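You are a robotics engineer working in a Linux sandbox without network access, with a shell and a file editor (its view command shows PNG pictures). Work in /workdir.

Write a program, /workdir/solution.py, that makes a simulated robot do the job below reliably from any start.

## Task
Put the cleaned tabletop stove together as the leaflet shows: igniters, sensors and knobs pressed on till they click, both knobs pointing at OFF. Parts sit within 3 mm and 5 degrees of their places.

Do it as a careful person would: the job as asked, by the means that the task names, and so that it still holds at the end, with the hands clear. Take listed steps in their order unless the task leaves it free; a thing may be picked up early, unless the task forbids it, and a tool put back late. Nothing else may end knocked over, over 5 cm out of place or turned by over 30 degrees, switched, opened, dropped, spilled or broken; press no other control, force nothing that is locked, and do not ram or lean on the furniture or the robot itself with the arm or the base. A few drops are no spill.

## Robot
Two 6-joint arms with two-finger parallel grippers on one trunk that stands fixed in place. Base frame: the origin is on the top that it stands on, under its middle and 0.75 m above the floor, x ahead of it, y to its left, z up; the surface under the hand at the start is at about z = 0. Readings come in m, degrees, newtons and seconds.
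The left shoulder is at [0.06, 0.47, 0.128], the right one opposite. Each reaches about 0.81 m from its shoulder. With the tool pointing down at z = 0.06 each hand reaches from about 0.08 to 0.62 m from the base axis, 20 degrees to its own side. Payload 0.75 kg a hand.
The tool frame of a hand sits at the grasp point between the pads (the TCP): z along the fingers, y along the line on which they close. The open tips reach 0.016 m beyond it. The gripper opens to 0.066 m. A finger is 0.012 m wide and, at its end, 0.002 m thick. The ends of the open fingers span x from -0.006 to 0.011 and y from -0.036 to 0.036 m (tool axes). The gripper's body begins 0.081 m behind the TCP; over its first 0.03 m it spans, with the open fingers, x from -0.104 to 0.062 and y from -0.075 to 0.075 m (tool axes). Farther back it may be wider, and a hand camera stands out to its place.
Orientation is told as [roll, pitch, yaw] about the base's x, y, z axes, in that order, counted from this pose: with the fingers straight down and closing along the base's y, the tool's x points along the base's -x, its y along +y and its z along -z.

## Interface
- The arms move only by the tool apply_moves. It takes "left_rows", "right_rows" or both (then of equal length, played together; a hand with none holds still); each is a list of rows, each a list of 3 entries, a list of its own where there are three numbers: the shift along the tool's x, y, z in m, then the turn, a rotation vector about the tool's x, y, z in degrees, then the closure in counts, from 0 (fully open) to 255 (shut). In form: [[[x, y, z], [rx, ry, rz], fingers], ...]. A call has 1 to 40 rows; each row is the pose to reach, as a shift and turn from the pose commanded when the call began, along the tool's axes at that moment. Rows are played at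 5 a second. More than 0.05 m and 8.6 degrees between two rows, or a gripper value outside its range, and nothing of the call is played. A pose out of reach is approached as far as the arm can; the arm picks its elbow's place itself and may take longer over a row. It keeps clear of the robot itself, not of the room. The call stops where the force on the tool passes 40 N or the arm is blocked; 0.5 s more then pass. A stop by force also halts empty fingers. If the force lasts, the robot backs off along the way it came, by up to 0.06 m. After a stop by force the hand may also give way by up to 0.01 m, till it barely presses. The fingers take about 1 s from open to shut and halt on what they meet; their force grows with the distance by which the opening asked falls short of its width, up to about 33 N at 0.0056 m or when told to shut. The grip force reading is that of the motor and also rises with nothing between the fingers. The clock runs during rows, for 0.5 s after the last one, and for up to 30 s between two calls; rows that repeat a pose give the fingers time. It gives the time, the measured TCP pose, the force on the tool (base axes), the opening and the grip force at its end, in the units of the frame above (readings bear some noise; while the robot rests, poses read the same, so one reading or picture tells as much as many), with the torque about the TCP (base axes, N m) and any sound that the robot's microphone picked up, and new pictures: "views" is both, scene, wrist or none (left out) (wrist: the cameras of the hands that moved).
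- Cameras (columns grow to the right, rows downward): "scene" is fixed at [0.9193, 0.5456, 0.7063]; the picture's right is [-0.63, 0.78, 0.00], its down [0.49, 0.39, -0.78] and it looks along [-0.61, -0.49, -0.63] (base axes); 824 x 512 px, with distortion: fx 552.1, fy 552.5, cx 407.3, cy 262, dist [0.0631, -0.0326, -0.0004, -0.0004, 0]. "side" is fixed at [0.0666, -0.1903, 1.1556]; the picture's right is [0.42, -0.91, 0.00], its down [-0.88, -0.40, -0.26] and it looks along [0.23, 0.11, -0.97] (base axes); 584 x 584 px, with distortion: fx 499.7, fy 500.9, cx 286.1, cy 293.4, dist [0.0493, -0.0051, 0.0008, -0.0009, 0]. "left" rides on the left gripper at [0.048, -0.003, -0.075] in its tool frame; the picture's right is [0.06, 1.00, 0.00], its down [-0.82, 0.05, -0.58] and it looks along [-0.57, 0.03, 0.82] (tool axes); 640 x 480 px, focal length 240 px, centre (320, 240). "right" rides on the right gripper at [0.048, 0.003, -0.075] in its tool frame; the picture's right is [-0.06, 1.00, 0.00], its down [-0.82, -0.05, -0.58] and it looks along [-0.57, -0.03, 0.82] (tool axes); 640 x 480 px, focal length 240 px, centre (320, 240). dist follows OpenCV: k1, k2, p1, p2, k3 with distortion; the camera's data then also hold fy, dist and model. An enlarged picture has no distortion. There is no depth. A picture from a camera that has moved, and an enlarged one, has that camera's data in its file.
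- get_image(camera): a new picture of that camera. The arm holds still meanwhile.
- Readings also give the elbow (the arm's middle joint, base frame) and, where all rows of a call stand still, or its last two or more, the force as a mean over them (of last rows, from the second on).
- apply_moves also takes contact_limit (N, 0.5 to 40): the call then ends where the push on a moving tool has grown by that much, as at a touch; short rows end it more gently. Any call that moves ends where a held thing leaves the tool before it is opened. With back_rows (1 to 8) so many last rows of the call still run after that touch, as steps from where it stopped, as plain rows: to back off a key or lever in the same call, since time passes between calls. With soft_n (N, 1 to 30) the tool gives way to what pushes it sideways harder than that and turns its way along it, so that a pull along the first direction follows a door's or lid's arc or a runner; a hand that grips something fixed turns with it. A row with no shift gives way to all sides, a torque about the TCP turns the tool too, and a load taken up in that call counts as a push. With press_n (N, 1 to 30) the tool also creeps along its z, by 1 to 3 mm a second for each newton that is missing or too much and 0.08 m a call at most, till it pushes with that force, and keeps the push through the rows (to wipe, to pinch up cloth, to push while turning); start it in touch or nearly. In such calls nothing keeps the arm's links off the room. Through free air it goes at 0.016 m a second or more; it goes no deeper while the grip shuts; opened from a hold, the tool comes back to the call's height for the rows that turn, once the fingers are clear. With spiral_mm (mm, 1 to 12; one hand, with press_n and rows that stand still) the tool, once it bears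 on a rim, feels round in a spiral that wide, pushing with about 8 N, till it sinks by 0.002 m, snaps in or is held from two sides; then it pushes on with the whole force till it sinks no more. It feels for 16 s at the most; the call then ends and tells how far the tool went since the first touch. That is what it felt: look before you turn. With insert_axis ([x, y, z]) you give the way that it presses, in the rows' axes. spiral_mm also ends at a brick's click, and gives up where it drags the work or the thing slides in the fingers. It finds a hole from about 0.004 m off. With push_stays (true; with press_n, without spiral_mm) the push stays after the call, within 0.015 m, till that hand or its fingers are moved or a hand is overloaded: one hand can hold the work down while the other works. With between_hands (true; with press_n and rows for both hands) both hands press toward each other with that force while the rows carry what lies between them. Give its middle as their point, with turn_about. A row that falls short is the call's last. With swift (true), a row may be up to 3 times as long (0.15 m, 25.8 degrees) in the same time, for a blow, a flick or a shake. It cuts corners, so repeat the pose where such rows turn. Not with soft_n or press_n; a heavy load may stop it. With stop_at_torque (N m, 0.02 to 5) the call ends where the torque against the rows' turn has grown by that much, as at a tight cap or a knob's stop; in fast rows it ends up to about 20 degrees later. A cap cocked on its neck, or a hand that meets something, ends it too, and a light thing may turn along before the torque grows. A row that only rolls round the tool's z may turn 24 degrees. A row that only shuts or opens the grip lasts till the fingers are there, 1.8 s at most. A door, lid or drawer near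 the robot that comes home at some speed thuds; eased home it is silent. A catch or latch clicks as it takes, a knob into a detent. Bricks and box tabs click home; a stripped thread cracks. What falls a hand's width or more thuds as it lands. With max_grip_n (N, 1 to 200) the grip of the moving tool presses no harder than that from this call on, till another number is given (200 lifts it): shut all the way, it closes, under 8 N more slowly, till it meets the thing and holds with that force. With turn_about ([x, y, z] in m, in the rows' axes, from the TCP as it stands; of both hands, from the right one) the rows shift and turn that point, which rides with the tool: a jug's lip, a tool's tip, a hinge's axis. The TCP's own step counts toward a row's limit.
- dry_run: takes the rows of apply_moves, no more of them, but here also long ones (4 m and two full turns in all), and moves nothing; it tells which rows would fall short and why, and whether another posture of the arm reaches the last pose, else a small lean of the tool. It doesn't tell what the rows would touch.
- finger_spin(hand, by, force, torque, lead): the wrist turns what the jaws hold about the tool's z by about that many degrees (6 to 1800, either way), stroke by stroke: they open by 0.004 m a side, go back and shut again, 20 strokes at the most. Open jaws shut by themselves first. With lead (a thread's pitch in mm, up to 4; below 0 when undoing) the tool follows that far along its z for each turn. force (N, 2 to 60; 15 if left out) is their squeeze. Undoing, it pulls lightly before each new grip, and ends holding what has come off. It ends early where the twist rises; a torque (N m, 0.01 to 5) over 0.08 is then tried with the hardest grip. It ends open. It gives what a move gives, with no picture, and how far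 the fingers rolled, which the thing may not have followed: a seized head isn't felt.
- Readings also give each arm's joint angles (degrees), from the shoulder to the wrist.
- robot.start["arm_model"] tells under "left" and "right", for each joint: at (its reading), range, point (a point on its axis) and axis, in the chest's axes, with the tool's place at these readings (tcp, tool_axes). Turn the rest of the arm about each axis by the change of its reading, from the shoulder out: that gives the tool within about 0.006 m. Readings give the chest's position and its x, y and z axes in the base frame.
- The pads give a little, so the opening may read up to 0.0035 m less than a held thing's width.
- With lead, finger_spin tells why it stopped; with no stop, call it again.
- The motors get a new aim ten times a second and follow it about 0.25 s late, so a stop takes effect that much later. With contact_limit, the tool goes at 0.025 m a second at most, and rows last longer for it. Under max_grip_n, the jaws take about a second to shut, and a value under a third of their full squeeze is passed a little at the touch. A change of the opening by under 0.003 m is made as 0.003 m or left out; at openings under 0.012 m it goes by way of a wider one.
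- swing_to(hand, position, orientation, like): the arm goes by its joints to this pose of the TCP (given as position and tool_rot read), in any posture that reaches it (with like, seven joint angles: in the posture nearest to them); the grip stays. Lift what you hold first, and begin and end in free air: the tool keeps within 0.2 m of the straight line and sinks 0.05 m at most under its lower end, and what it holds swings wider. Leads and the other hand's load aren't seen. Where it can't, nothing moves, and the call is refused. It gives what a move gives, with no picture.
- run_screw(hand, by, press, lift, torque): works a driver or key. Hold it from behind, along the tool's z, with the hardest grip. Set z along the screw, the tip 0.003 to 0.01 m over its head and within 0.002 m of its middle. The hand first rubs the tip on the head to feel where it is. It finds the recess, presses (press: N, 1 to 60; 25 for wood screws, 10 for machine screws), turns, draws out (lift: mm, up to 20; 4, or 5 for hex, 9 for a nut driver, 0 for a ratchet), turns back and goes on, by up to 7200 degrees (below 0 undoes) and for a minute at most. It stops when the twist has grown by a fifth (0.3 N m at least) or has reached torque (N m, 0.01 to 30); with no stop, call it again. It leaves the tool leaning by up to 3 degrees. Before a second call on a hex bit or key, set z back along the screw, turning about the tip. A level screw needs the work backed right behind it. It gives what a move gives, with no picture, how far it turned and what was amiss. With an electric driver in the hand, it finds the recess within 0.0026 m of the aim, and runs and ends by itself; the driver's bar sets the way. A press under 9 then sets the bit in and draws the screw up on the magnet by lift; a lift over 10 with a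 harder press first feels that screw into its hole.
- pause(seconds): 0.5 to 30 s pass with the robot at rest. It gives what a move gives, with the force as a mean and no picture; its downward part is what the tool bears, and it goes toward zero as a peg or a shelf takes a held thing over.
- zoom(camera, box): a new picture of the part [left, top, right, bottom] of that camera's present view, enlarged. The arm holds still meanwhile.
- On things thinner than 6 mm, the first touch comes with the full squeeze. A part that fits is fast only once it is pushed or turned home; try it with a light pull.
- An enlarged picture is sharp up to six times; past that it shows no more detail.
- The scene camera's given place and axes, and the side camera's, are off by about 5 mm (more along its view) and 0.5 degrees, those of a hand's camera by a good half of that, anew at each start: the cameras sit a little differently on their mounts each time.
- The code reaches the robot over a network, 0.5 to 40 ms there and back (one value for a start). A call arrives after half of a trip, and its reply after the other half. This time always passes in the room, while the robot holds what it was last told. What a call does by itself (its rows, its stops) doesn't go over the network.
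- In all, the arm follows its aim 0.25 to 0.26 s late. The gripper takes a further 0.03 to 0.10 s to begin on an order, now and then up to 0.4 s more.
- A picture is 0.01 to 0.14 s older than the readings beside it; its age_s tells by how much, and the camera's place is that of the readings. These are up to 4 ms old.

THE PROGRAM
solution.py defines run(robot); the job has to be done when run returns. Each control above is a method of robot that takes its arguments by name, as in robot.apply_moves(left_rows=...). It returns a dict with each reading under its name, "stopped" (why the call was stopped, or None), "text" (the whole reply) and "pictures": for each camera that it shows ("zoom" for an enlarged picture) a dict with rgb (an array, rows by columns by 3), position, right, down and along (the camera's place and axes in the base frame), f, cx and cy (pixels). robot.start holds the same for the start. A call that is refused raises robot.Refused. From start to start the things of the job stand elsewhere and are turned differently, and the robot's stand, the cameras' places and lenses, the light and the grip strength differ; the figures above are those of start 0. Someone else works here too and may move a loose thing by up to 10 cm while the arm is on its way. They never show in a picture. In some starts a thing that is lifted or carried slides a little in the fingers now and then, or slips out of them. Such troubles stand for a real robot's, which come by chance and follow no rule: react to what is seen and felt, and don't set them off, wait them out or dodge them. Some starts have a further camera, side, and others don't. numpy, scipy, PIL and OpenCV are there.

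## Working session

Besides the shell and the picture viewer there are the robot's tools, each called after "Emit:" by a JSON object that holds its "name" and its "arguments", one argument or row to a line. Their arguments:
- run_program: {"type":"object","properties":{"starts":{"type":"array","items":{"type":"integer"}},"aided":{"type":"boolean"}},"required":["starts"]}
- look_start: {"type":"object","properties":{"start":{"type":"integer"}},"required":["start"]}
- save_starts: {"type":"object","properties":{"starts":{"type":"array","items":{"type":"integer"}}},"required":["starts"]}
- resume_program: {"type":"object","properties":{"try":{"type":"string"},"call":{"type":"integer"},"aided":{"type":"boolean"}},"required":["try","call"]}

Start 0 reads:
clock: 0.0
left_position: [0.3368, 0.1044, 0.2368]
left_tool_rot: [0.7, 0.5, -0.3]
left_contact_force: [0.5, 0.0, 0.2]
left_torque: [-0.04, 0.03, -0.02]
left_finger_gap: 0.0659
left_gripper_force: 0.0
left_joint angles: [52.9, 21.7, 0.0, 58.4, 0.0, 100.8, 52.5]
left_elbow: [0.1599, 0.3379, 0.3851]
right_position: [0.3546, -0.22, 0.2377]
right_tool_rot: [-0.6, 0.7, 0.2]
right_contact_force: [0.0, 0.7, -0.1]
right_torque: [-0.02, 0.01, 0.0]
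right_finger_gap: 0.0659
right_gripper_force: 0.0
right_joint angles: [40.3, 6.0, 0.0, 80.8, 0.0, 94.2, 40.1]
right_elbow: [0.1291, -0.4121, 0.42]
chest position: [0.0002, 0.0001, 0.1281]
chest axes: [[1.0, -0.0004, 0.0], [0.0004, 1.0, 0.0], [0.0, 0.0, 1.0]]
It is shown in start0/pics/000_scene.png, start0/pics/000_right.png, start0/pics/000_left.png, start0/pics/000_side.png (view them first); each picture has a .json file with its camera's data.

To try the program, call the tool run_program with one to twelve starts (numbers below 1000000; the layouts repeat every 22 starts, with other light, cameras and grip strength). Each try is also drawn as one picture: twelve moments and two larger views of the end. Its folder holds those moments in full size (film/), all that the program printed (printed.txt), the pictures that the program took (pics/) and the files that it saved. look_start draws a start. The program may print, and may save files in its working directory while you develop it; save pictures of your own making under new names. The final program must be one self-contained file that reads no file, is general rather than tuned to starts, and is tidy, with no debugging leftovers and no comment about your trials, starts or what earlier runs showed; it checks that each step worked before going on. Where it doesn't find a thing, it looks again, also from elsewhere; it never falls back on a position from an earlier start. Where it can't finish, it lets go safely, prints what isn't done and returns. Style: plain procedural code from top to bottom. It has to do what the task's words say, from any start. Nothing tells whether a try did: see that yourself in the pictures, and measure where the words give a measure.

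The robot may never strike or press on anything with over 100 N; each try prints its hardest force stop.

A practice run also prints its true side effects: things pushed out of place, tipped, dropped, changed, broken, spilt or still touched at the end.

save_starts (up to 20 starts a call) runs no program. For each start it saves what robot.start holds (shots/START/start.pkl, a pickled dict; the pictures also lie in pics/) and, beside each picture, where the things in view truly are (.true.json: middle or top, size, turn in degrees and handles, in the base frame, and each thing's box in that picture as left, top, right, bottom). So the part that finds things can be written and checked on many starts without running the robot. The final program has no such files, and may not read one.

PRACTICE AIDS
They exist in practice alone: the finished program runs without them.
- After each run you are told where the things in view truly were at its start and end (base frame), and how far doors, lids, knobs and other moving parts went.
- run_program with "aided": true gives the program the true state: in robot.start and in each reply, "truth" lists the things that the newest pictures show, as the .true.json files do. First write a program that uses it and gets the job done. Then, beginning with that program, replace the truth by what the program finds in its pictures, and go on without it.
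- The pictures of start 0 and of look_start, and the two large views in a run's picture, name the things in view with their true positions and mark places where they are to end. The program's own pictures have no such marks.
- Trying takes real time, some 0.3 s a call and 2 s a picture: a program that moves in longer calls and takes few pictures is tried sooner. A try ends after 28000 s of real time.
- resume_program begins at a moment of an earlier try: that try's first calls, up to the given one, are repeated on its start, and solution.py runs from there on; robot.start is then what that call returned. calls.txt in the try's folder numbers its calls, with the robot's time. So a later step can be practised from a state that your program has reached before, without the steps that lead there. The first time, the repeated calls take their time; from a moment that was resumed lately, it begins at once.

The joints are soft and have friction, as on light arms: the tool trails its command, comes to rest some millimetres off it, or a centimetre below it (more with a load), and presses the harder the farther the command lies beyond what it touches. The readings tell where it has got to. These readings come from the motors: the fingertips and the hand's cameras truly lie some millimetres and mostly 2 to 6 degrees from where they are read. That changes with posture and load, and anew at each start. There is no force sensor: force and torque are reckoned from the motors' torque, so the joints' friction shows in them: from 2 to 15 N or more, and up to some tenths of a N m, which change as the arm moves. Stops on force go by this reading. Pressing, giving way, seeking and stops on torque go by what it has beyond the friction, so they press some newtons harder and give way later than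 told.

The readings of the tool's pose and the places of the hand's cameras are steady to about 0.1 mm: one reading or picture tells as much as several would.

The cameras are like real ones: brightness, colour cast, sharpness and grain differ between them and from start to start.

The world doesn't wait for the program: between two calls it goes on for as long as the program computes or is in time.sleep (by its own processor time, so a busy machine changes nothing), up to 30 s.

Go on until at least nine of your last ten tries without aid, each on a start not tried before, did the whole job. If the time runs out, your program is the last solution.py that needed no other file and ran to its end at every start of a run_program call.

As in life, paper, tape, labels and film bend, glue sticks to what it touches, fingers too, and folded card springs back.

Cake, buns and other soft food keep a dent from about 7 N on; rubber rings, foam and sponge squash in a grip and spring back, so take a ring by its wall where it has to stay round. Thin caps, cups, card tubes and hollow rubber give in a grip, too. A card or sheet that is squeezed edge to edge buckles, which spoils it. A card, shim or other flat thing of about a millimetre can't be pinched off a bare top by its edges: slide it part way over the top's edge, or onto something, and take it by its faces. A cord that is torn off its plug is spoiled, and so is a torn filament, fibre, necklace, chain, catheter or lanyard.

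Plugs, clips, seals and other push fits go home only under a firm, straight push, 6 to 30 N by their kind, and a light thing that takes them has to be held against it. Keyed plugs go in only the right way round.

```bash
cd /workdir; ls -laR . | head -50; cat start0/pics/*.json; nproc; free -g; python3 -c "import cv2, scipy, numpy; print(cv2.__version__, scipy.__version__, numpy.__version__)"; pip list 2>/dev/null
```

```text
.:
total 16
drwxr-xr-x  4 agent agent 4096 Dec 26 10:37 .
drwxr-xr-x 22 root  root  4096 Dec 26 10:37 ..
drwxr-xr-x  2 agent agent 4096 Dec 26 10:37 pics
drwxr-xr-x  3 agent agent 4096 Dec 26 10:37 start0

./pics:
total 8
drwxr-xr-x 2 agent agent 4096 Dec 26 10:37 .
drwxr-xr-x 4 agent agent 4096 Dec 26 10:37 ..

./start0:
total 12
drwxr-xr-x 3 agent agent 4096 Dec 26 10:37 .
drwxr-xr-x 4 agent agent 4096 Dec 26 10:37 ..
drwxr-xr-x 2 agent agent 4096 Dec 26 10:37 pics

./start0/pics:
total 2036
drwxr-xr-x 2 agent agent   4096 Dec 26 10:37 .
drwxr-xr-x 3 agent agent   4096 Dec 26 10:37 ..
-rw-r--r-- 1 agent agent    197 Jan  1  1970 000_left.json
-rw-r--r-- 1 agent agent 486112 Jan  1  1970 000_left.png
-rw-r--r-- 1 agent agent    199 Jan  1  1970 000_right.json
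-rw-r--r-- 1 agent agent 370140 Jan  1  1970 000_right.png
-rw-r--r-- 1 agent agent    277 Jan  1  1970 000_scene.json
-rw-r--r-- 1 agent agent 639602 Jan  1  1970 000_scene.png
-rw-r--r-- 1 agent agent    277 Jan  1  1970 000_side.json
-rw-r--r-- 1 agent agent 556464 Jan  1  1970 000_side.png
{"position": [0.2894, 0.1011, 0.3121], "right": [-0.0549, 0.9984, 0.0136], "down": [0.8213, 0.0375, 0.5693], "along": [0.5679, 0.0425, -0.822], "f": 240.3, "cx": 320.0, "cy": 240.0, "age_s": 0.034}{"position": [0.3092, -0.216, 0.3128], "right": [0.0556, 0.9984, -0.0104], "down": [0.8231, -0.0399, 0.5665], "along": [0.5652, -0.0401, -0.824], "f": 240.3, "cx": 320.0, "cy": 240.0, "age_s": 0.029}{"position": [0.9193, 0.5456, 0.7063], "right": [-0.6257, 0.7801, 0.0], "down": [0.4922, 0.3948, -0.7758], "along": [-0.6052, -0.4854, -0.631], "f": 552.1, "cx": 407.3, "cy": 262.0, "fy": 552.5, "dist": [0.0631, -0.0326, -0.0004, -0.0004, 0], "model": "radial", "age_s": 0.041}{"position": [0.0666, -0.1903, 1.1556], "right": [0.4176, -0.9086, 0.0], "down": [-0.878, -0.4035, -0.2573], "along": [0.2338, 0.1074, -0.9663], "f": 499.7, "cx": 286.1, "cy": 293.4, "fy": 500.9, "dist": [0.0493, -0.0051, 0.0008, -0.0009, 0], "model": "radial", "age_s": 0.039}2
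               total        used        free      shared  buff/cache   available
Mem:               3           0           3           0           0           3
Swap:              0           0           0
4.12.0 1.16.1 2.3.5
```

View /workdir/start0/pics/000_scene.png

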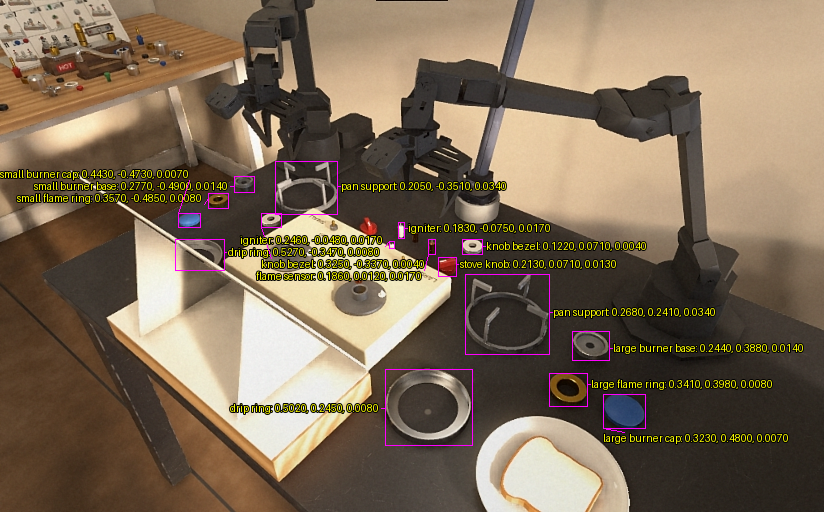

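View /workdir/start0/pics/000_side.png

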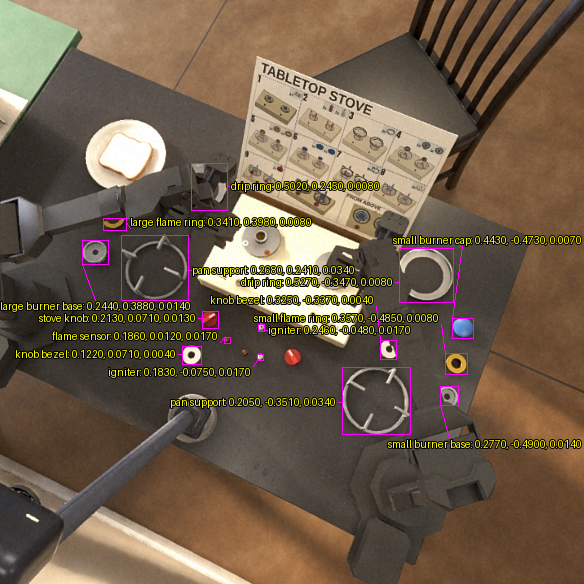

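View /workdir/start0/pics/000_left.png

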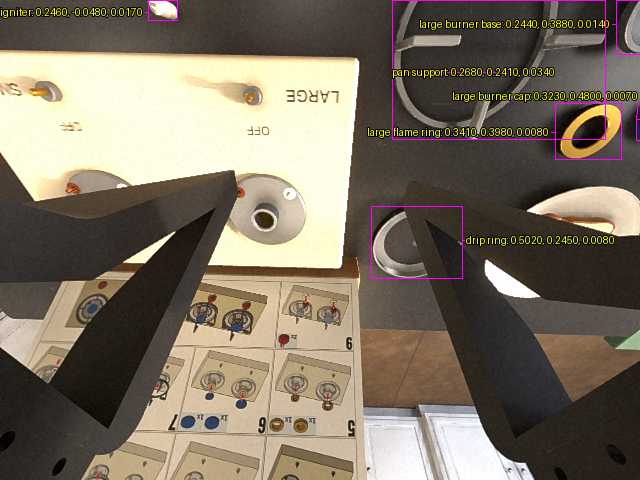

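View /workdir/start0/pics/000_right.png

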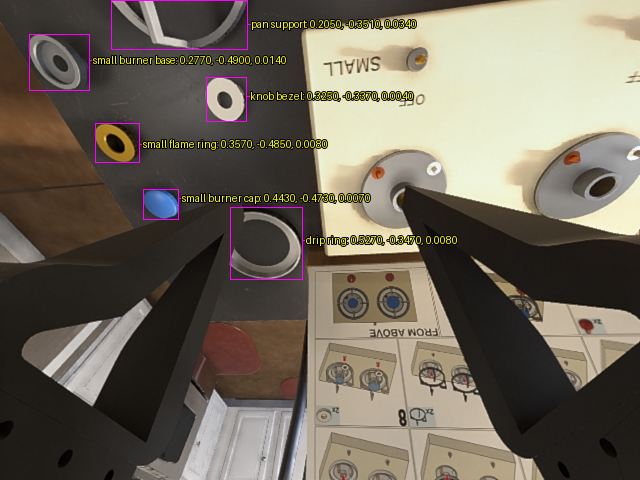

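Emit:
{"name": "save_starts", "arguments": {
  "starts": [0,1,2,3,4,5,6,7,8,9,10,11,12,13,14,15,16,17,18,19]
}}

```text
shots/0: start.pkl, pics/000_scene.true.json, pics/000_right.true.json, pics/000_left.true.json, pics/000_side.true.json
shots/1: start.pkl, pics/000_scene.true.json, pics/000_right.true.json, pics/000_left.true.json, pics/000_side.true.json
shots/2: start.pkl, pics/000_scene.true.json, pics/000_right.true.json, pics/000_left.true.json, pics/000_side.true.json
shots/3: start.pkl, pics/000_scene.true.json, pics/000_right.true.json, pics/000_left.true.json, pics/000_side.true.json
shots/4: start.pkl, pics/000_scene.true.json, pics/000_right.true.json, pics/000_left.true.json, pics/000_side.true.json
shots/5: start.pkl, pics/000_scene.true.json, pics/000_right.true.json, pics/000_left.true.json, pics/000_side.true.json
shots/6: start.pkl, pics/000_scene.true.json, pics/000_right.true.json, pics/000_left.true.json, pics/000_side.true.json
shots/7: start.pkl, pics/000_scene.true.json, pics/000_right.true.json, pics/000_left.true.json, pics/000_side.true.json
shots/8: start.pkl, pics/000_scene.true.json, pics/000_right.true.json, pics/000_left.true.json, pics/000_side.true.json
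shots/9: start.pkl, pics/000_scene.true.json, pics/000_right.true.json, pics/000_left.true.json, pics/000_side.true.json
shots/10: start.pkl, pics/000_scene.true.json, pics/000_right.true.json, pics/000_left.true.json, pics/000_side.true.json
shots/11: start.pkl, pics/000_scene.true.json, pics/000_right.true.json, pics/000_left.true.json, pics/000_side.true.json
shots/12: start.pkl, pics/000_scene.true.json, pics/000_right.true.json, pics/000_left.true.json, pics/000_side.true.json
shots/13: start.pkl, pics/000_scene.true.json, pics/000_right.true.json, pics/000_left.true.json, pics/000_side.true.json
shots/14: start.pkl, pics/000_scene.true.json, pics/000_right.true.json, pics/000_left.true.json, pics/000_side.true.json
shots/15: start.pkl, pics/000_scene.true.json, pics/000_right.true.json, pics/000_left.true.json, pics/000_side.true.json
shots/16: start.pkl, pics/000_scene.true.json, pics/000_right.true.json, pics/000_left.true.json, pics/000_side.true.json
shots/17: start.pkl, pics/000_scene.true.json, pics/000_right.true.json, pics/000_left.true.json, pics/000_side.true.json
shots/18: start.pkl, pics/000_scene.true.json, pics/000_right.true.json, pics/000_left.true.json, pics/000_side.true.json
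shots/19: start.pkl, pics/000_scene.true.json, pics/000_right.true.json, pics/000_left.true.json, pics/000_side.true.json
```

```bash
cd /workdir; cat > solution.py <<'E'
import numpy as np
def run(robot):
    s=robot.start
    for k,v in s.items():
        if k!='pictures': print(k, v)
    print(dir(robot))
    for cam,box in [('side',[235,50,465,280]),('side',[245,60,355,170]),('side',[345,90,465,210]),('side',[235,130,355,250]),('side',[330,160,450,280]),('scene',[240,180,480,360]),('left',[20,260,380,480]),('right',[290,250,640,480])]:
        r=robot.zoom(camera=cam,box=box)
        print(r['text'])
        print({k:(v if k!='rgb' else v.shape) for k,v in r['pictures']['zoom'].items()})
E
```

```text
(no output)
```

Emit:
{"name": "run_program", "arguments": {
  "starts": [0],
  "aided": true
}}

```text
start 0: the program ran to its end; ended at 0 s after 8 calls; force stops 0; side effects: none; picture: runs/002_start0/film.png
truly, at the start (base frame, m): drip ring middle [0.502, 0.245, 0.008], turned -85.0 degrees; large burner base middle [0.244, 0.388, 0.014], turned -118.0 degrees; large flame ring middle [0.341, 0.398, 0.008], turned -87.0 degrees; large burner cap middle [0.323, 0.48, 0.007], turned -78.0 degrees; pan support middle [0.268, 0.241, 0.034], turned -89.0 degrees; knob bezel middle [0.122, 0.071, 0.004], turned -58.0 degrees; drip ring middle [0.527, -0.347, 0.008], turned -93.0 degrees; small burner base middle [0.277, -0.49, 0.014], turned -106.0 degrees; small flame ring middle [0.357, -0.485, 0.008], turned -74.0 degrees; small burner cap middle [0.443, -0.473, 0.007], turned -85.0 degrees; pan support middle [0.205, -0.351, 0.034], turned -95.0 degrees; knob bezel middle [0.325, -0.337, 0.004], turned -101.0 degrees; igniter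 middle [0.183, -0.075, 0.017], turned -176.0 degrees; flame sensor middle [0.186, 0.012, 0.017], turned -143.0 degrees; stove knob middle [0.213, 0.071, 0.013], turned -121.0 degrees; igniter middle [0.246, -0.048, 0.017], turned -175.0 degrees
truly, at the end (base frame, m): drip ring middle [0.502, 0.245, 0.008], turned -85.0 degrees; large burner base middle [0.244, 0.388, 0.014], turned -118.0 degrees; large flame ring middle [0.341, 0.398, 0.008], turned -87.0 degrees; large burner cap middle [0.323, 0.48, 0.007], turned -78.0 degrees; pan support middle [0.268, 0.241, 0.034], turned -89.0 degrees; knob bezel middle [0.122, 0.071, 0.004], turned -58.0 degrees; drip ring middle [0.527, -0.347, 0.008], turned -93.0 degrees; small burner base middle [0.277, -0.49, 0.014], turned -106.0 degrees; small flame ring middle [0.357, -0.485, 0.008], turned -74.0 degrees; small burner cap middle [0.443, -0.473, 0.007], turned -85.0 degrees; pan support middle [0.205, -0.351, 0.034], turned -95.0 degrees; knob bezel middle [0.325, -0.337, 0.004], turned -101.0 degrees; igniter middle [0.183, -0.075, 0.017], turned -176.0 degrees; flame sensor middle [0.186, 0.012, 0.017], turned -143.0 degrees; stove knob middle [0.213, 0.071, 0.013], turned -121.0 degrees; igniter middle [0.246, -0.048, 0.017], turned -175.0 degrees
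_', '__subclasshook__', '__weakref__', '_answer', '_n', 'start']
2.55 times; it has an f, cx and cy of its own
{'position': array([ 0.0666, -0.1903,  1.1556]), 'right': array([ 0.4176, -0.9086,  0.    ]), 'down': array([-0.878 , -0.4035, -0.2573]), 'along': array([ 0.2338,  0.1074, -0.9663]), 'f': 1274.5, 'cx': 130.1, 'cy': 615.3, 'age_s': 0.032, 'rgb': (584, 584, 3)}
5.32 times; it has an f, cx and cy of its own
{'position': array([ 0.0666, -0.1903,  1.1556]), 'right': array([ 0.4176, -0.9086,  0.    ]), 'down': array([-0.878 , -0.4035, -0.2573]), 'along': array([ 0.2338,  0.1074, -0.9663]), 'f': 2660.1, 'cx': 218.0, 'cy': 1232.7, 'age_s': 0.028, 'rgb': (584, 584, 3)}
4.90 times; it has an f, cx and cy of its own
{'position': array([ 0.0666, -0.1903,  1.1556]), 'right': array([ 0.4176, -0.9086,  0.    ]), 'down': array([-0.878 , -0.4035, -0.2573]), 'along': array([ 0.2338,  0.1074, -0.9663]), 'f': 2446.5, 'cx': -286.6, 'cy': 987.3, 'age_s': 0.025, 'rgb': (584, 584, 3)}
4.87 times; it has an f, cx and cy of its own
{'position': array([ 0.0666, -0.1903,  1.1556]), 'right': array([ 0.4176, -0.9086,  0.    ]), 'down': array([-0.878 , -0.4035, -0.2573]), 'along': array([ 0.2338,  0.1074, -0.9663]), 'f': 2435.0, 'cx': 248.6, 'cy': 792.6, 'age_s': 0.022, 'rgb': (584, 584, 3)}
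4.89 times; it has an f, cx and cy of its own
{'position': array([ 0.0666, -0.1903,  1.1556]), 'right': array([ 0.4176, -0.9086,  0.    ]), 'down': array([-0.878 , -0.4035, -0.2573]), 'along': array([ 0.2338,  0.1074, -0.9663]), 'f': 2444.9, 'cx': -214.4, 'cy': 649.2, 'age_s': 0.052, 'rgb': (584, 584, 3)}
2.85 times; it has an f, cx and cy of its own
{'position': array([0.9193, 0.5456, 0.7063]), 'right': array([-0.6257,  0.7801,  0.    ]), 'down': array([ 0.4922,  0.3948, -0.7758]), 'along': array([-0.6052, -0.4854, -0.631 ]), 'f': 1572.2, 'cx': 545.3, 'cy': 232.6, 'age_s': 0.05, 'rgb': (511, 824, 3)}
1.78 times; it has an f, cx and cy of its own
{'position': array([0.2893, 0.1012, 0.3122]), 'right': array([-0.0554,  0.9983,  0.0136]), 'down': array([0.8213, 0.0378, 0.5693]), 'along': array([ 0.5679,  0.0427, -0.822 ]), 'f': 427.1, 'cx': 533.3, 'cy': 53.3, 'age_s': 0.04, 'rgb': (480, 640, 3)}
1.83 times; it has an f, cx and cy of its own
{'position': array([ 0.3093, -0.2159,  0.3128]), 'right': array([ 0.0552,  0.9984, -0.0104]), 'down': array([ 0.8232, -0.0395,  0.5665]), 'along': array([ 0.5652, -0.0399, -0.824 ]), 'f': 439.3, 'cx': 54.9, 'cy': 41.1, 'age_s': 0.032, 'rgb': (480, 640, 3)}
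```

```bash
cd /workdir; ls -R runs | head -60; cat runs/002_start0/printed.txt | cut -c1-3000; cat runs/002_start0/calls.txt; for f in shots/0/pics/*.true.json; do echo $f; cat $f; echo; done
```

```text
runs:
002_start0

runs/002_start0:
calls.txt
film
film.png
pics
printed.txt
solution.py

runs/002_start0/film:
00_0s.png
01_0s.png
02_0s.png
03_0s.png
04_0s.png
05_0s.png
06_0s.png
07_0s.png
08_0s.png
09_0s.png
10_0s.png
11_0s.png

runs/002_start0/pics:
000_left.json
000_left.png
000_right.json
000_right.png
000_scene.json
000_scene.png
000_side.json
000_side.png
001_zoom.json
001_zoom.png
002_zoom.json
002_zoom.png
003_zoom.json
003_zoom.png
004_zoom.json
004_zoom.png
005_zoom.json
005_zoom.png
006_zoom.json
006_zoom.png
007_zoom.json
007_zoom.png
008_zoom.json
008_zoom.png
stopped None
text clock: 0.0
left_position: [0.3368, 0.1044, 0.2368]
left_tool_rot: [0.7, 0.5, -0.3]
left_contact_force: [0.5, 0.0, 0.2]
left_torque: [-0.04, 0.03, -0.02]
left_finger_gap: 0.0659
left_gripper_force: 0.0
left_joint angles: [52.9, 21.7, 0.0, 58.4, 0.0, 100.8, 52.5]
left_elbow: [0.1599, 0.3379, 0.3851]
right_position: [0.3546, -0.22, 0.2377]
right_tool_rot: [-0.6, 0.7, 0.2]
right_contact_force: [0.0, 0.7, -0.1]
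right_torque: [-0.02, 0.01, 0.0]
right_finger_gap: 0.0659
right_gripper_force: 0.0
right_joint angles: [40.3, 6.0, 0.0, 80.8, 0.0, 94.2, 40.1]
right_elbow: [0.1291, -0.4121, 0.42]
chest position: [0.0002, 0.0001, 0.1281]
chest axes: [[1.0, -0.0004, 0.0], [0.0004, 1.0, 0.0], [0.0, 0.0, 1.0]]
clock 0.0
left_position [0.3368, 0.1044, 0.2368]
left_tool_rot [0.7, 0.5, -0.3]
left_contact_force [0.5, 0.0, 0.2]
left_torque [-0.04, 0.03, -0.02]
left_finger_gap 0.0659
left_gripper_force 0.0
left_joint angles [52.9, 21.7, 0.0, 58.4, 0.0, 100.8, 52.5]
left_elbow [0.1599, 0.3379, 0.3851]
right_position [0.3546, -0.22, 0.2377]
right_tool_rot [-0.6, 0.7, 0.2]
right_contact_force [0.0, 0.7, -0.1]
right_torque [-0.02, 0.01, 0.0]
right_finger_gap 0.0659
right_gripper_force 0.0
right_joint angles [40.3, 6.0, 0.0, 80.8, 0.0, 94.2, 40.1]
right_elbow [0.1291, -0.4121, 0.42]
chest position [0.0002, 0.0001, 0.1281]
chest axes [[1.0, -0.0004, 0.0], [0.0004, 1.0, 0.0], [0.0, 0.0, 1.0]]
truth [{'name': 'drip ring', 'centre': [0.502, 0.245, 0.008], 'size': [0.132, 0.132, 0.015], 'yaw': -85.0, 'tilt': 0, 'foot_top_z': [0.0, 0.015]}, {'name': 'large burner base', 'centre': [0.244, 0.388, 0.014], 'size': [0.056, 0.056, 0.028], 'yaw': -118.0, 'tilt': 0, 'foot_top_z': [0.0, 0.028]}, {'name': 'large flame ring', 'centre': [0.341, 0.398, 0.008], 'size': [0.056, 0.056, 0.016], 'yaw': -87.0, 'tilt': 0, 'foot_top_z': [0.0, 0.016]}, {'name': 'large burner cap', 'centre': [0.323, 0.48, 0.007], 'size': [0.057, 0.057, 0.014], 'yaw': -78.0, 'tilt': 0, 'foot_top_z': [0.0, 0.014]}, {'name': 'pan support', 'centre': [0.268, 0.241, 0.034], 'size': [0.146, 0.146, 0.067], 'yaw': -89.0, 'tilt': 0, 'foot_top_z': [0.0, 0.067]}, {'name': 'knob bezel', 'centre': [0.122, 0.071, 0.004], 'size': [0.042, 0.042, 0.008], 'yaw': -58.0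, 'tilt': 0, 'foot_top_z': [0.0, 0.008]}, {'name': 'drip ring', 'centre': [0.527, -0.347, 0.008], 'size': [0.132, 0.132, 0.015], 'yaw': -93.0, 'tilt': 0, 'foot_top_z': [0.0, 0.015]}, {'name': 'small burner base', 'centre': [0.277, -0.49, 0.014], 'size': [0.044, 0.044, 0.028], 'yaw': -106.0, 'tilt': 0, 'foot_top_z': [0.0, 0.028]}, {'name': 'small flame ring', 'centre': [0.357, -0.485, 0.008], 'size': [0.044, 0.044, 0.016], 'yaw': -74.0, 'tilt': 0, 'foot_top_z': [0.0, 0.016]}, {'name': 'small burner cap', 'centre': [0.443, -0.473, 0.007], 'size': [0.045, 0.045, 0.014], 'yaw': -85.0, 'tilt': 0, 'foot_top_z': [0.0, 0.014]}, {'name': 'pan support', 'centre': [0.205, -0.351, 0.034], 'size': [0.146, 0.146, 0.067], 'yaw': -95.0, 'tilt': 0, 'foot_top_z': [0.0, 0.067]}, {'name': 'knob bezel', 'centre': [0.325, -0.337, 0.004], 'size': [0.042, 0.042, 0.008], 'yaw': -101.0, 'tilt': 0, 'foot_top_z': [0.0, 0.008]}, {'name': 'igniter', 'centre': [0.183, -0.075, 0.017], 'size': [0.012, 0.012, 0.034], 'yaw': -176.0, 'tilt': 0, 'foot_top_z': [0.0, 0.034]}, {'name': 'flame sensor', 'centre': [0.186, 0.012, 0.017], 'size': [0.012, 0.012, 0.034], 'yaw': -143.0, 'tilt': 0, 'foot_top_z': [0.0, 0.034]}, {'name': 'stove knob', 'centre': [0.213, 0.071, 0.013], 'size': [0.036, 0.036, 0.025], 'yaw': -121.0, 'tilt': 0, 'foot_top_z': [0.0, 0.025]}, {'name': 'igniter', 'centre': [0.246, -0.048, 0.017], 'size': [0.012, 0.012, 0.034], 'yaw': -175.0, 'tilt': 0, 'foot_top_z': [0.0, 0.034]}]
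arm_model {'left': {'at': [52.89, 21.65, 0.0, 58.4, -0.01, 100.84, 52.52], 'range': [[-175.0, 175.0], [-104.0, 70.0], [0.0, 0.0], [2.0, 178.0], [-175.0, 175.0], [-105.0, 126.0], [-175.0, 175.0]], 'point': [[0.06, 0.47, -0.048], [0.06, 0.47, 0.0], [0.06, 0.47, 0.0], [0.1602, 0.3376, 0.2569], [0.279, 0.1805, 0.2915], [0.3384, 0.1019, 0.3087], [0.3375, 0.1032, 0.204]], 'axis': [[0.0, 0.0, -1.0], [0.7975, 0.6033, 0.0], [0.0, 0.0, 0.0], [0.7975, 0.6033, 0.0], [-0.5942, 0.7855, -0.1728], [0.7975, 0.6033, 0.0002], [0.0092, -0.0125, 0.9999]], 'slides': [False, False, False, False, False, False, False], 'tcp': [0.3367, 0.1044, 0.109], 'tool_axes': [[-0.9999, 0.0056, 0.0085], [0.0057, 0.9999, 0.0124], [-0.0084, 0.0125, -0.9999]]}, 'right': {'at': [40.34, 5.96, 0.0, 80.76, 0.0, 94.22, 40.1], 'range': [[-175.0, 175.0], [-104.0, 70.0], [0.0, 0.0], [2.0, 178.0], [-175.0, 175.0], [-105.0, 126.0], [-175.0, 175.0]], 'point': [[0.06, -0.47, -0.048], [0.06, -0.47, 0.0], [0.06, -0.47, 0.0], [0.1289, -0.4115, 0.2922], [0.2811, -0.2823, 0.3037], [0.3572, -0.2176, 0.3094], [0.3559, -0.2188, 0.2047]], 'axis': [[0.0, 0.0, 1.0], [-0.6473, 0.7623, 0.0], [0.0, 0.0, 0.0], [-0.6473, 0.7623, 0.0], [0.761, 0.6462, 0.0573], [-0.6473, 0.7623, -0.0001], [-0.0124, -0.0106, -0.9999]], 'slides': [False, False, False, False, False, False, False], 'tcp': [0.3548, -0.2198, 0.1097], 'tool_axes': [[-0.9999, -0.0033, 0.0116], [-0.0034, 0.9999, -0.0106], [-0.0116, -0.0106, -0.9999]]}}
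['Refused', '__class__', '__delattr__', '__dict__', '__dir__', '__doc__', '__eq__', '__firstlineno__', '__format__', '__ge__', '__getattr__', '__getattribute__', '__getstate__', '__gt__', '__hash__', '__init__', '__init_subclass__', '__le__', '__lt__', '__module__', '__ne__', '__new__', '__reduce__', '__reduce_ex__', '__repr__', '__setattr__', '__sizeof__', '__static_attributes__', '__str__', '__subclasshook__', '__weakref__', '_answer', '_n', 'start']
2.55 times; it has an f, cx and cy of its own
{'position': array([ 0.0666, -0.1903,  1.1556]), 'right': array([ 0.4176, -0.9086,  0.    ]), 'down': array([-0.878 , -0.4035, -0.2573]), 'along': array([ 0.2338,  0.1074, -0.9663]), 'f': 1274.5, 'cx': 130.1, 'cy': 615.3, 'age_s': 0.032, 'rgb': (584, 584, 3)}
5.32 times; it has an f, cx and cy of its own
{'position': array([ 0.0666, -0.1903,  1.1556]), 'right': array([ 0.4176, -0.9086,  0.    ]), 'down': array([-0.878 , -0.4035, -0.2573]), 'along': array([ 0.2338,  0.1074, -0.9663]), 'f': 2660.1, 'cx': 218.0, 'cy': 1232.7, 'age_s': 0.028, 'rgb': (584, 584, 3)}
4.90 times; it has an f, cx and cy of its own
{'position': array([ 0.0666, -0.1903,  1.1556]), 'right': array([ 0.4176, -0.9086,  0.    ]), 'down': array([-0.878 , -0.4035, -0.2573]), 'along': array([ 0.2338,  0.1074, -0.9663]), 'f': 2446.5, 'cx': -286.6, 'cy': 987.3, 'age_s': 0.025, 'rgb': (584, 584, 3)}
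4.87 times; it has an f, cx and cy of its own
{'position': array([ 0.0666, -0.1903,  1.1556]), 'right': array([ 0.4176, -0.9086,  0.    ]), 'down': array([-0.878 , -0.4035, -0.2573]), 'along': array([ 0.2338,  0.1074, -0.9663]), 'f': 2435.0, 'cx': 248.6, 'cy': 792.6, 'age_s': 0.022, 'rgb': (584, 584, 3)}
4.89 times; it has an f, cx and cy of its own
{'position': array([ 0.0666, -0.1903,  1.1556]), 'right': array([ 0.4176, -0.9086,  0.    ]), 'down': array([-0.878 , -0.4035, -0.2573]), 'along': array([ 0.2338,  0.1074, -0.9663]), 'f': 2444.9, 'cx': -214.4, 'cy': 649.2, 'age_s': 0.052, 'rgb': (584, 584, 3)}
2.85 times; it has an f, cx and cy of its own
{'position': array([0.9193, 0.5456, 0.7063]), 'right': array([-0.6257,  0.7801,  0.    ]), 'down': array([ 0.4922,  0.3948, -0.7758]), 'along': array([-0.6052, -0.4854, -0.631 ]), 'f': 1572.2, 'cx': 545.3, 'cy': 232.6, 'age_s': 0.05, 'rgb': (511, 824, 3)}
1.78 times; it has an f, cx and cy of its own
{'position': array([0.2893, 0.1012, 0.3122]), 'right': array([-0.0554,  0.9983,  0.0136]), 'down': array([0.8213, 0.0378, 0.5693]), 'along': array([ 0.5679,  0.0427, -0.822 ]), 'f': 427.1, 'cx': 533.3, 'cy': 53.3, 'age_s': 0.04, 'rgb': (480, 640, 3)}
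1.83 times; it has an f, cx and cy of its own
{'position': array([ 0.3093, -0.2159,  0.3128]), 'right': array([ 0.0552,  0.9984, -0.0104]), 'down': array([ 0.8232, -0.0395,  0.5665]), 'along': array([ 0.5652, -0.0399, -0.824 ]), 'f': 439.3, 'cx': 54.9, 'cy': 41.1, 'age_s': 0.032, 'rgb': (480, 640, 3)}
1 0.1 s zoom
2 0.1 s zoom
3 0.1 s zoom
4 0.1 s zoom
5 0.2 s zoom
6 0.2 s zoom
7 0.2 s zoom
8 0.3 s zoom
shots/0/pics/000_left.true.json
{"time_s": 0.0, "things": [{"name": "drip ring", "centre": [0.502, 0.245, 0.008], "size": [0.132, 0.132, 0.015], "yaw": -85.0, "tilt": 0, "foot_top_z": [0.0, 0.015], "box": [371, 206, 462, 278]}, {"name": "large burner base", "centre": [0.244, 0.388, 0.014], "size": [0.056, 0.056, 0.028], "yaw": -118.0, "tilt": 0, "foot_top_z": [0.0, 0.028], "box": [616, 0, 640, 54]}, {"name": "large flame ring", "centre": [0.341, 0.398, 0.008], "size": [0.056, 0.056, 0.016], "yaw": -87.0, "tilt": 0, "foot_top_z": [0.0, 0.016], "box": [555, 103, 621, 159]}, {"name": "large burner cap", "centre": [0.323, 0.48, 0.007], "size": [0.057, 0.057, 0.014], "yaw": -78.0, "tilt": 0, "foot_top_z": [0.0, 0.014], "box": [636, 119, 640, 140]}, {"name": "pan support", "centre": [0.268, 0.241, 0.034], "size": [0.146, 0.146, 0.067], "yaw": -89.0, "tilt": 0, "foot_top_z": [0.0, 0.067], "box": [392, 0, 605, 139]}, {"name": "knob bezel", "centre": [0.122, 0.071, 0.004], "size": [0.042, 0.042, 0.008], "yaw": -58.0, "tilt": 0, "foot_top_z": [0.0, 0.008]}, {"name": "drip ring", "centre": [0.527, -0.347, 0.008], "size": [0.132, 0.132, 0.015], "yaw": -93.0, "tilt": 0, "foot_top_z": [0.0, 0.015]}, {"name": "small burner base", "centre": [0.277, -0.49, 0.014], "size": [0.044, 0.044, 0.028], "yaw": -106.0, "tilt": 0, "foot_top_z": [0.0, 0.028]}, {"name": "small flame ring", "centre": [0.357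, -0.485, 0.008], "size": [0.044, 0.044, 0.016], "yaw": -74.0, "tilt": 0, "foot_top_z": [0.0, 0.016]}, {"name": "small burner cap", "centre": [0.443, -0.473, 0.007], "size": [0.045, 0.045, 0.014], "yaw": -85.0, "tilt": 0, "foot_top_z": [0.0, 0.014]}, {"name": "pan support", "centre": [0.205, -0.351, 0.034], "size": [0.146, 0.146, 0.067], "yaw": -95.0, "tilt": 0, "foot_top_z": [0.0, 0.067]}, {"name": "knob bezel", "centre": [0.325, -0.337, 0.004], "size": [0.042, 0.042, 0.008], "yaw": -101.0, "tilt": 0, "foot_top_z": [0.0, 0.008]}, {"name": "igniter", "centre": [0.183, -0.075, 0.017], "size": [0.012, 0.012, 0.034], "yaw": -176.0, "tilt": 0, "foot_top_z": [0.0, 0.034]}, {"name": "flame sensor", "centre": [0.186, 0.012, 0.017], "size": [0.012, 0.012, 0.034], "yaw": -143.0, "tilt": 0, "foot_top_z": [0.0, 0.034]}, {"name": "stove knob", "centre": [0.213, 0.071, 0.013], "size": [0.036, 0.036, 0.025], "yaw": -121.0, "tilt": 0, "foot_top_z": [0.0, 0.025]}, {"name": "igniter", "centre": [0.246, -0.048, 0.017], "size": [0.012, 0.012, 0.034], "yaw": -175.0, "tilt": 0, "foot_top_z": [0.0, 0.034], "box": [148, 0, 177, 20]}]}
shots/0/pics/000_right.true.json
{"time_s": 0.0, "things": [{"name": "drip ring", "centre": [0.502, 0.245, 0.008], "size": [0.132, 0.132, 0.015], "yaw": -85.0, "tilt": 0, "foot_top_z": [0.0, 0.015]}, {"name": "large burner base", "centre": [0.244, 0.388, 0.014], "size": [0.056, 0.056, 0.028], "yaw": -118.0, "tilt": 0, "foot_top_z": [0.0, 0.028]}, {"name": "large flame ring", "centre": [0.341, 0.398, 0.008], "size": [0.056, 0.056, 0.016], "yaw": -87.0, "tilt": 0, "foot_top_z": [0.0, 0.016]}, {"name": "large burner cap", "centre": [0.323, 0.48, 0.007], "size": [0.057, 0.057, 0.014], "yaw": -78.0, "tilt": 0, "foot_top_z": [0.0, 0.014]}, {"name": "pan support", "centre":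 [0.268, 0.241, 0.034], "size": [0.146, 0.146, 0.067], "yaw": -89.0, "tilt": 0, "foot_top_z": [0.0, 0.067]}, {"name": "knob bezel", "centre": [0.122, 0.071, 0.004], "size": [0.042, 0.042, 0.008], "yaw": -58.0, "tilt": 0, "foot_top_z": [0.0, 0.008]}, {"name": "drip ring", "centre": [0.527, -0.347, 0.008], "size": [0.132, 0.132, 0.015], "yaw": -93.0, "tilt": 0, "foot_top_z": [0.0, 0.015], "box": [230, 207, 302, 279]}, {"name": "small burner base", "centre": [0.277, -0.49, 0.014], "size": [0.044, 0.044, 0.028], "yaw": -106.0, "tilt": 0, "foot_top_z": [0.0, 0.028], "box": [29, 34, 89, 90]}, {"name": "small flame ring", "centre": [0.357, -0.485, 0.008], "size": [0.044, 0.044, 0.016], "yaw": -74.0, "tilt": 0, "foot_top_z": [0.0, 0.016], "box": [95, 123, 139, 162]}, {"name": "small burner cap", "centre": [0.443, -0.473, 0.007], "size": [0.045, 0.045, 0.014], "yaw": -85.0, "tilt": 0, "foot_top_z": [0.0, 0.014], "box": [143, 189, 178, 219]}, {"name": "pan support", "centre": [0.205, -0.351, 0.034], "size": [0.146, 0.146, 0.067], "yaw": -95.0, "tilt": 0, "foot_top_z": [0.0, 0.067], "box": [111, 0, 247, 49]}, {"name": "knob bezel", "centre": [0.325, -0.337, 0.004], "size": [0.042, 0.042, 0.008], "yaw": -101.0, "tilt": 0, "foot_top_z": [0.0, 0.008], "box": [206, 77, 246, 121]}, {"name": "igniter", "centre": [0.183, -0.075, 0.017], "size": [0.012, 0.012, 0.034], "yaw": -176.0, "tilt": 0, "foot_top_z": [0.0, 0.034]}, {"name": "flame sensor", "centre": [0.186, 0.012, 0.017], "size": [0.012, 0.012, 0.034], "yaw": -143.0, "tilt": 0, "foot_top_z": [0.0, 0.034]}, {"name": "stove knob", "centre": [0.213, 0.071, 0.013], "size": [0.036, 0.036, 0.025], "yaw": -121.0, "tilt": 0, "foot_top_z": [0.0, 0.025]}, {"name": "igniter", "centre": [0.246, -0.048, 0.017], "size": [0.012, 0.012, 0.034], "yaw":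 -175.0, "tilt": 0, "foot_top_z": [0.0, 0.034]}]}
shots/0/pics/000_scene.true.json
{"time_s": 0.0, "things": [{"name": "drip ring", "centre": [0.502, 0.245, 0.008], "size": [0.132, 0.132, 0.015], "yaw": -85.0, "tilt": 0, "foot_top_z": [0.0, 0.015], "box": [385, 369, 472, 445]}, {"name": "large burner base", "centre": [0.244, 0.388, 0.014], "size": [0.056, 0.056, 0.028], "yaw": -118.0, "tilt": 0, "foot_top_z": [0.0, 0.028], "box": [572, 331, 609, 360]}, {"name": "large flame ring", "centre": [0.341, 0.398, 0.008], "size": [0.056, 0.056, 0.016], "yaw": -87.0, "tilt": 0, "foot_top_z": [0.0, 0.016], "box": [549, 373, 587, 406]}, {"name": "large burner cap", "centre": [0.323, 0.48, 0.007], "size": [0.057, 0.057, 0.014], "yaw": -78.0, "tilt": 0, "foot_top_z": [0.0, 0.014], "box": [603, 394, 645, 428]}, {"name": "pan support", "centre": [0.268, 0.241, 0.034], "size": [0.146, 0.146, 0.067], "yaw": -89.0, "tilt": 0, "foot_top_z": [0.0, 0.067], "box": [465, 274, 549, 354]}, {"name": "knob bezel", "centre": [0.122, 0.071, 0.004], "size": [0.042, 0.042, 0.008], "yaw": -58.0, "tilt": 0, "foot_top_z": [0.0, 0.008], "box": [462, 239, 482, 254]}, {"name": "drip ring", "centre": [0.527, -0.347, 0.008], "size": [0.132, 0.132, 0.015], "yaw": -93.0, "tilt": 0, "foot_top_z": [0.0, 0.015], "box": [175, 239, 224, 270]}, {"name": "small burner base", "centre": [0.277, -0.49, 0.014], "size": [0.044, 0.044, 0.028], "yaw": -106.0, "tilt": 0, "foot_top_z": [0.0, 0.028], "box": [234, 176, 254, 192]}, {"name": "small flame ring", "centre": [0.357, -0.485, 0.008], "size": [0.044, 0.044, 0.016], "yaw": -74.0, "tilt": 0, "foot_top_z": [0.0, 0.016], "box": [208, 193, 228, 208]}, {"name": "small burner cap", "centre": [0.443, -0.473, 0.007], "size": [0.045, 0.045, 0.014], "yaw": -85.0, "tilt": 0, "foot_top_z":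 [0.0, 0.014], "box": [178, 213, 200, 227]}, {"name": "pan support", "centre": [0.205, -0.351, 0.034], "size": [0.146, 0.146, 0.067], "yaw": -95.0, "tilt": 0, "foot_top_z": [0.0, 0.067], "box": [275, 161, 337, 214]}, {"name": "knob bezel", "centre": [0.325, -0.337, 0.004], "size": [0.042, 0.042, 0.008], "yaw": -101.0, "tilt": 0, "foot_top_z": [0.0, 0.008], "box": [261, 213, 281, 227]}, {"name": "igniter", "centre": [0.183, -0.075, 0.017], "size": [0.012, 0.012, 0.034], "yaw": -176.0, "tilt": 0, "foot_top_z": [0.0, 0.034], "box": [398, 222, 404, 238]}, {"name": "flame sensor", "centre": [0.186, 0.012, 0.017], "size": [0.012, 0.012, 0.034], "yaw": -143.0, "tilt": 0, "foot_top_z": [0.0, 0.034], "box": [428, 239, 435, 254]}, {"name": "stove knob", "centre": [0.213, 0.071, 0.013], "size": [0.036, 0.036, 0.025], "yaw": -121.0, "tilt": 0, "foot_top_z": [0.0, 0.025], "box": [438, 257, 456, 276]}, {"name": "igniter", "centre": [0.246, -0.048, 0.017], "size": [0.012, 0.012, 0.034], "yaw": -175.0, "tilt": 0, "foot_top_z": [0.0, 0.034], "box": [389, 241, 394, 248]}]}
shots/0/pics/000_side.true.json
{"time_s": 0.0, "things": [{"name": "drip ring", "centre": [0.502, 0.245, 0.008], "size": [0.132, 0.132, 0.015], "yaw": -85.0, "tilt": 0, "foot_top_z": [0.0, 0.015], "box": [191, 163, 227, 210]}, {"name": "large burner base", "centre": [0.244, 0.388, 0.014], "size": [0.056, 0.056, 0.028], "yaw": -118.0, "tilt": 0, "foot_top_z": [0.0, 0.028], "box": [82, 240, 108, 264]}, {"name": "large flame ring", "centre": [0.341, 0.398, 0.008], "size": [0.056, 0.056, 0.016], "yaw": -87.0, "tilt": 0, "foot_top_z": [0.0, 0.016], "box": [103, 218, 126, 230]}, {"name": "large burner cap", "centre": [0.323, 0.48, 0.007], "size": [0.057, 0.057, 0.014], "yaw": -78.0, "tilt": 0, "foot_top_z": [0.0, 0.014]}, {"name":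 "pan support", "centre": [0.268, 0.241, 0.034], "size": [0.146, 0.146, 0.067], "yaw": -89.0, "tilt": 0, "foot_top_z": [0.0, 0.067], "box": [121, 235, 188, 300]}, {"name": "knob bezel", "centre": [0.122, 0.071, 0.004], "size": [0.042, 0.042, 0.008], "yaw": -58.0, "tilt": 0, "foot_top_z": [0.0, 0.008], "box": [182, 346, 201, 364]}, {"name": "drip ring", "centre": [0.527, -0.347, 0.008], "size": [0.132, 0.132, 0.015], "yaw": -93.0, "tilt": 0, "foot_top_z": [0.0, 0.015], "box": [399, 248, 453, 302]}, {"name": "small burner base", "centre": [0.277, -0.49, 0.014], "size": [0.044, 0.044, 0.028], "yaw": -106.0, "tilt": 0, "foot_top_z": [0.0, 0.028], "box": [440, 386, 458, 405]}, {"name": "small flame ring", "centre": [0.357, -0.485, 0.008], "size": [0.044, 0.044, 0.016], "yaw": -74.0, "tilt": 0, "foot_top_z": [0.0, 0.016], "box": [445, 353, 467, 374]}, {"name": "small burner cap", "centre": [0.443, -0.473, 0.007], "size": [0.045, 0.045, 0.014], "yaw": -85.0, "tilt": 0, "foot_top_z": [0.0, 0.014], "box": [452, 318, 473, 338]}, {"name": "pan support", "centre": [0.205, -0.351, 0.034], "size": [0.146, 0.146, 0.067], "yaw": -95.0, "tilt": 0, "foot_top_z": [0.0, 0.067], "box": [342, 367, 410, 434]}, {"name": "knob bezel", "centre": [0.325, -0.337, 0.004], "size": [0.042, 0.042, 0.008], "yaw": -101.0, "tilt": 0, "foot_top_z": [0.0, 0.008], "box": [380, 340, 396, 359]}, {"name": "igniter", "centre": [0.183, -0.075, 0.017], "size": [0.012, 0.012, 0.034], "yaw": -176.0, "tilt": 0, "foot_top_z": [0.0, 0.034], "box": [257, 354, 263, 360]}, {"name": "flame sensor", "centre": [0.186, 0.012, 0.017], "size": [0.012, 0.012, 0.034], "yaw": -143.0, "tilt": 0, "foot_top_z": [0.0, 0.034], "box": [224, 337, 230, 343]}, {"name": "stove knob", "centre": [0.213, 0.071, 0.013], "size": [0.036, 0.036, 0.025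], "yaw": -121.0, "tilt": 0, "foot_top_z": [0.0, 0.025], "box": [202, 311, 218, 328]}, {"name": "igniter", "centre": [0.246, -0.048, 0.017], "size": [0.012, 0.012, 0.034], "yaw": -175.0, "tilt": 0, "foot_top_z": [0.0, 0.034], "box": [258, 324, 264, 331]}]}
```

View /workdir/runs/002_start0/film.png

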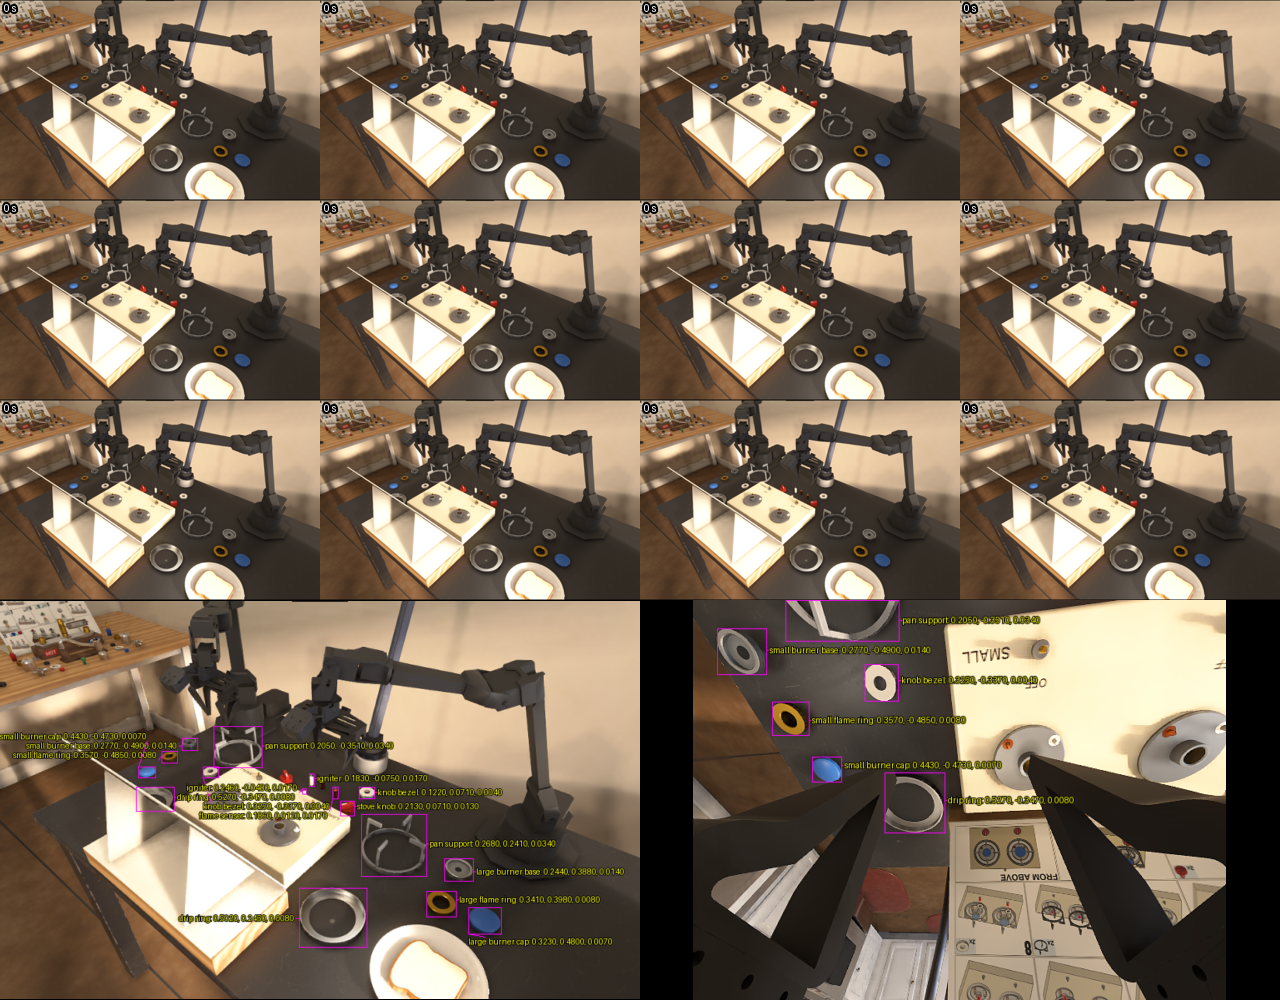

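View /workdir/runs/002_start0/pics/001_zoom.png

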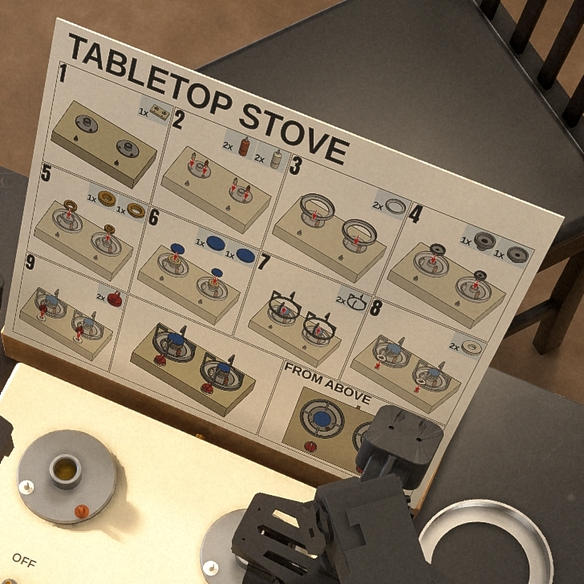

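```bash
cd /workdir; mkdir -p tmp; cat > mont.py <<'E'
import sys, cv2, numpy as np
def montage(files, out, cols=2, w=None, labels=True):
    ims=[cv2.imread(f) if isinstance(f,str) else f for f in files]
    if w: ims=[cv2.resize(i,(w,int(i.shape[0]*w/i.shape[1])),interpolation=cv2.INTER_AREA if w<i.shape[1] else cv2.INTER_CUBIC) for i in ims]
    H=max(i.shape[0] for i in ims); W=max(i.shape[1] for i in ims)
    rows=(len(ims)+cols-1)//cols
    M=np.zeros((rows*H,cols*W,3),np.uint8)
    for k,i in enumerate(ims):
        r,c=divmod(k,cols); M[r*H:r*H+i.shape[0],c*W:c*W+i.shape[1]]=i
        if labels and isinstance(files[k],str): cv2.putText(M,'/'.join(files[k].replace('/pics','').split('/')[-2:])[-28:],(c*W+3,r*H+14),0,0.45,(0,255,0),1)
    cv2.imwrite(out,M)
if __name__=='__main__':
    montage(sys.argv[4:],sys.argv[1],int(sys.argv[2]),int(sys.argv[3]) or None)
E
python3 mont.py tmp/a.png 2 0 runs/002_start0/pics/00[2-5]_zoom.png; python3 mont.py tmp/b.png 4 480 shots/{1,2,3,4,5,6,7,8,9,10,11,12,13,14,15,16}/pics/000_scene.png
```

```text
(no output)
```

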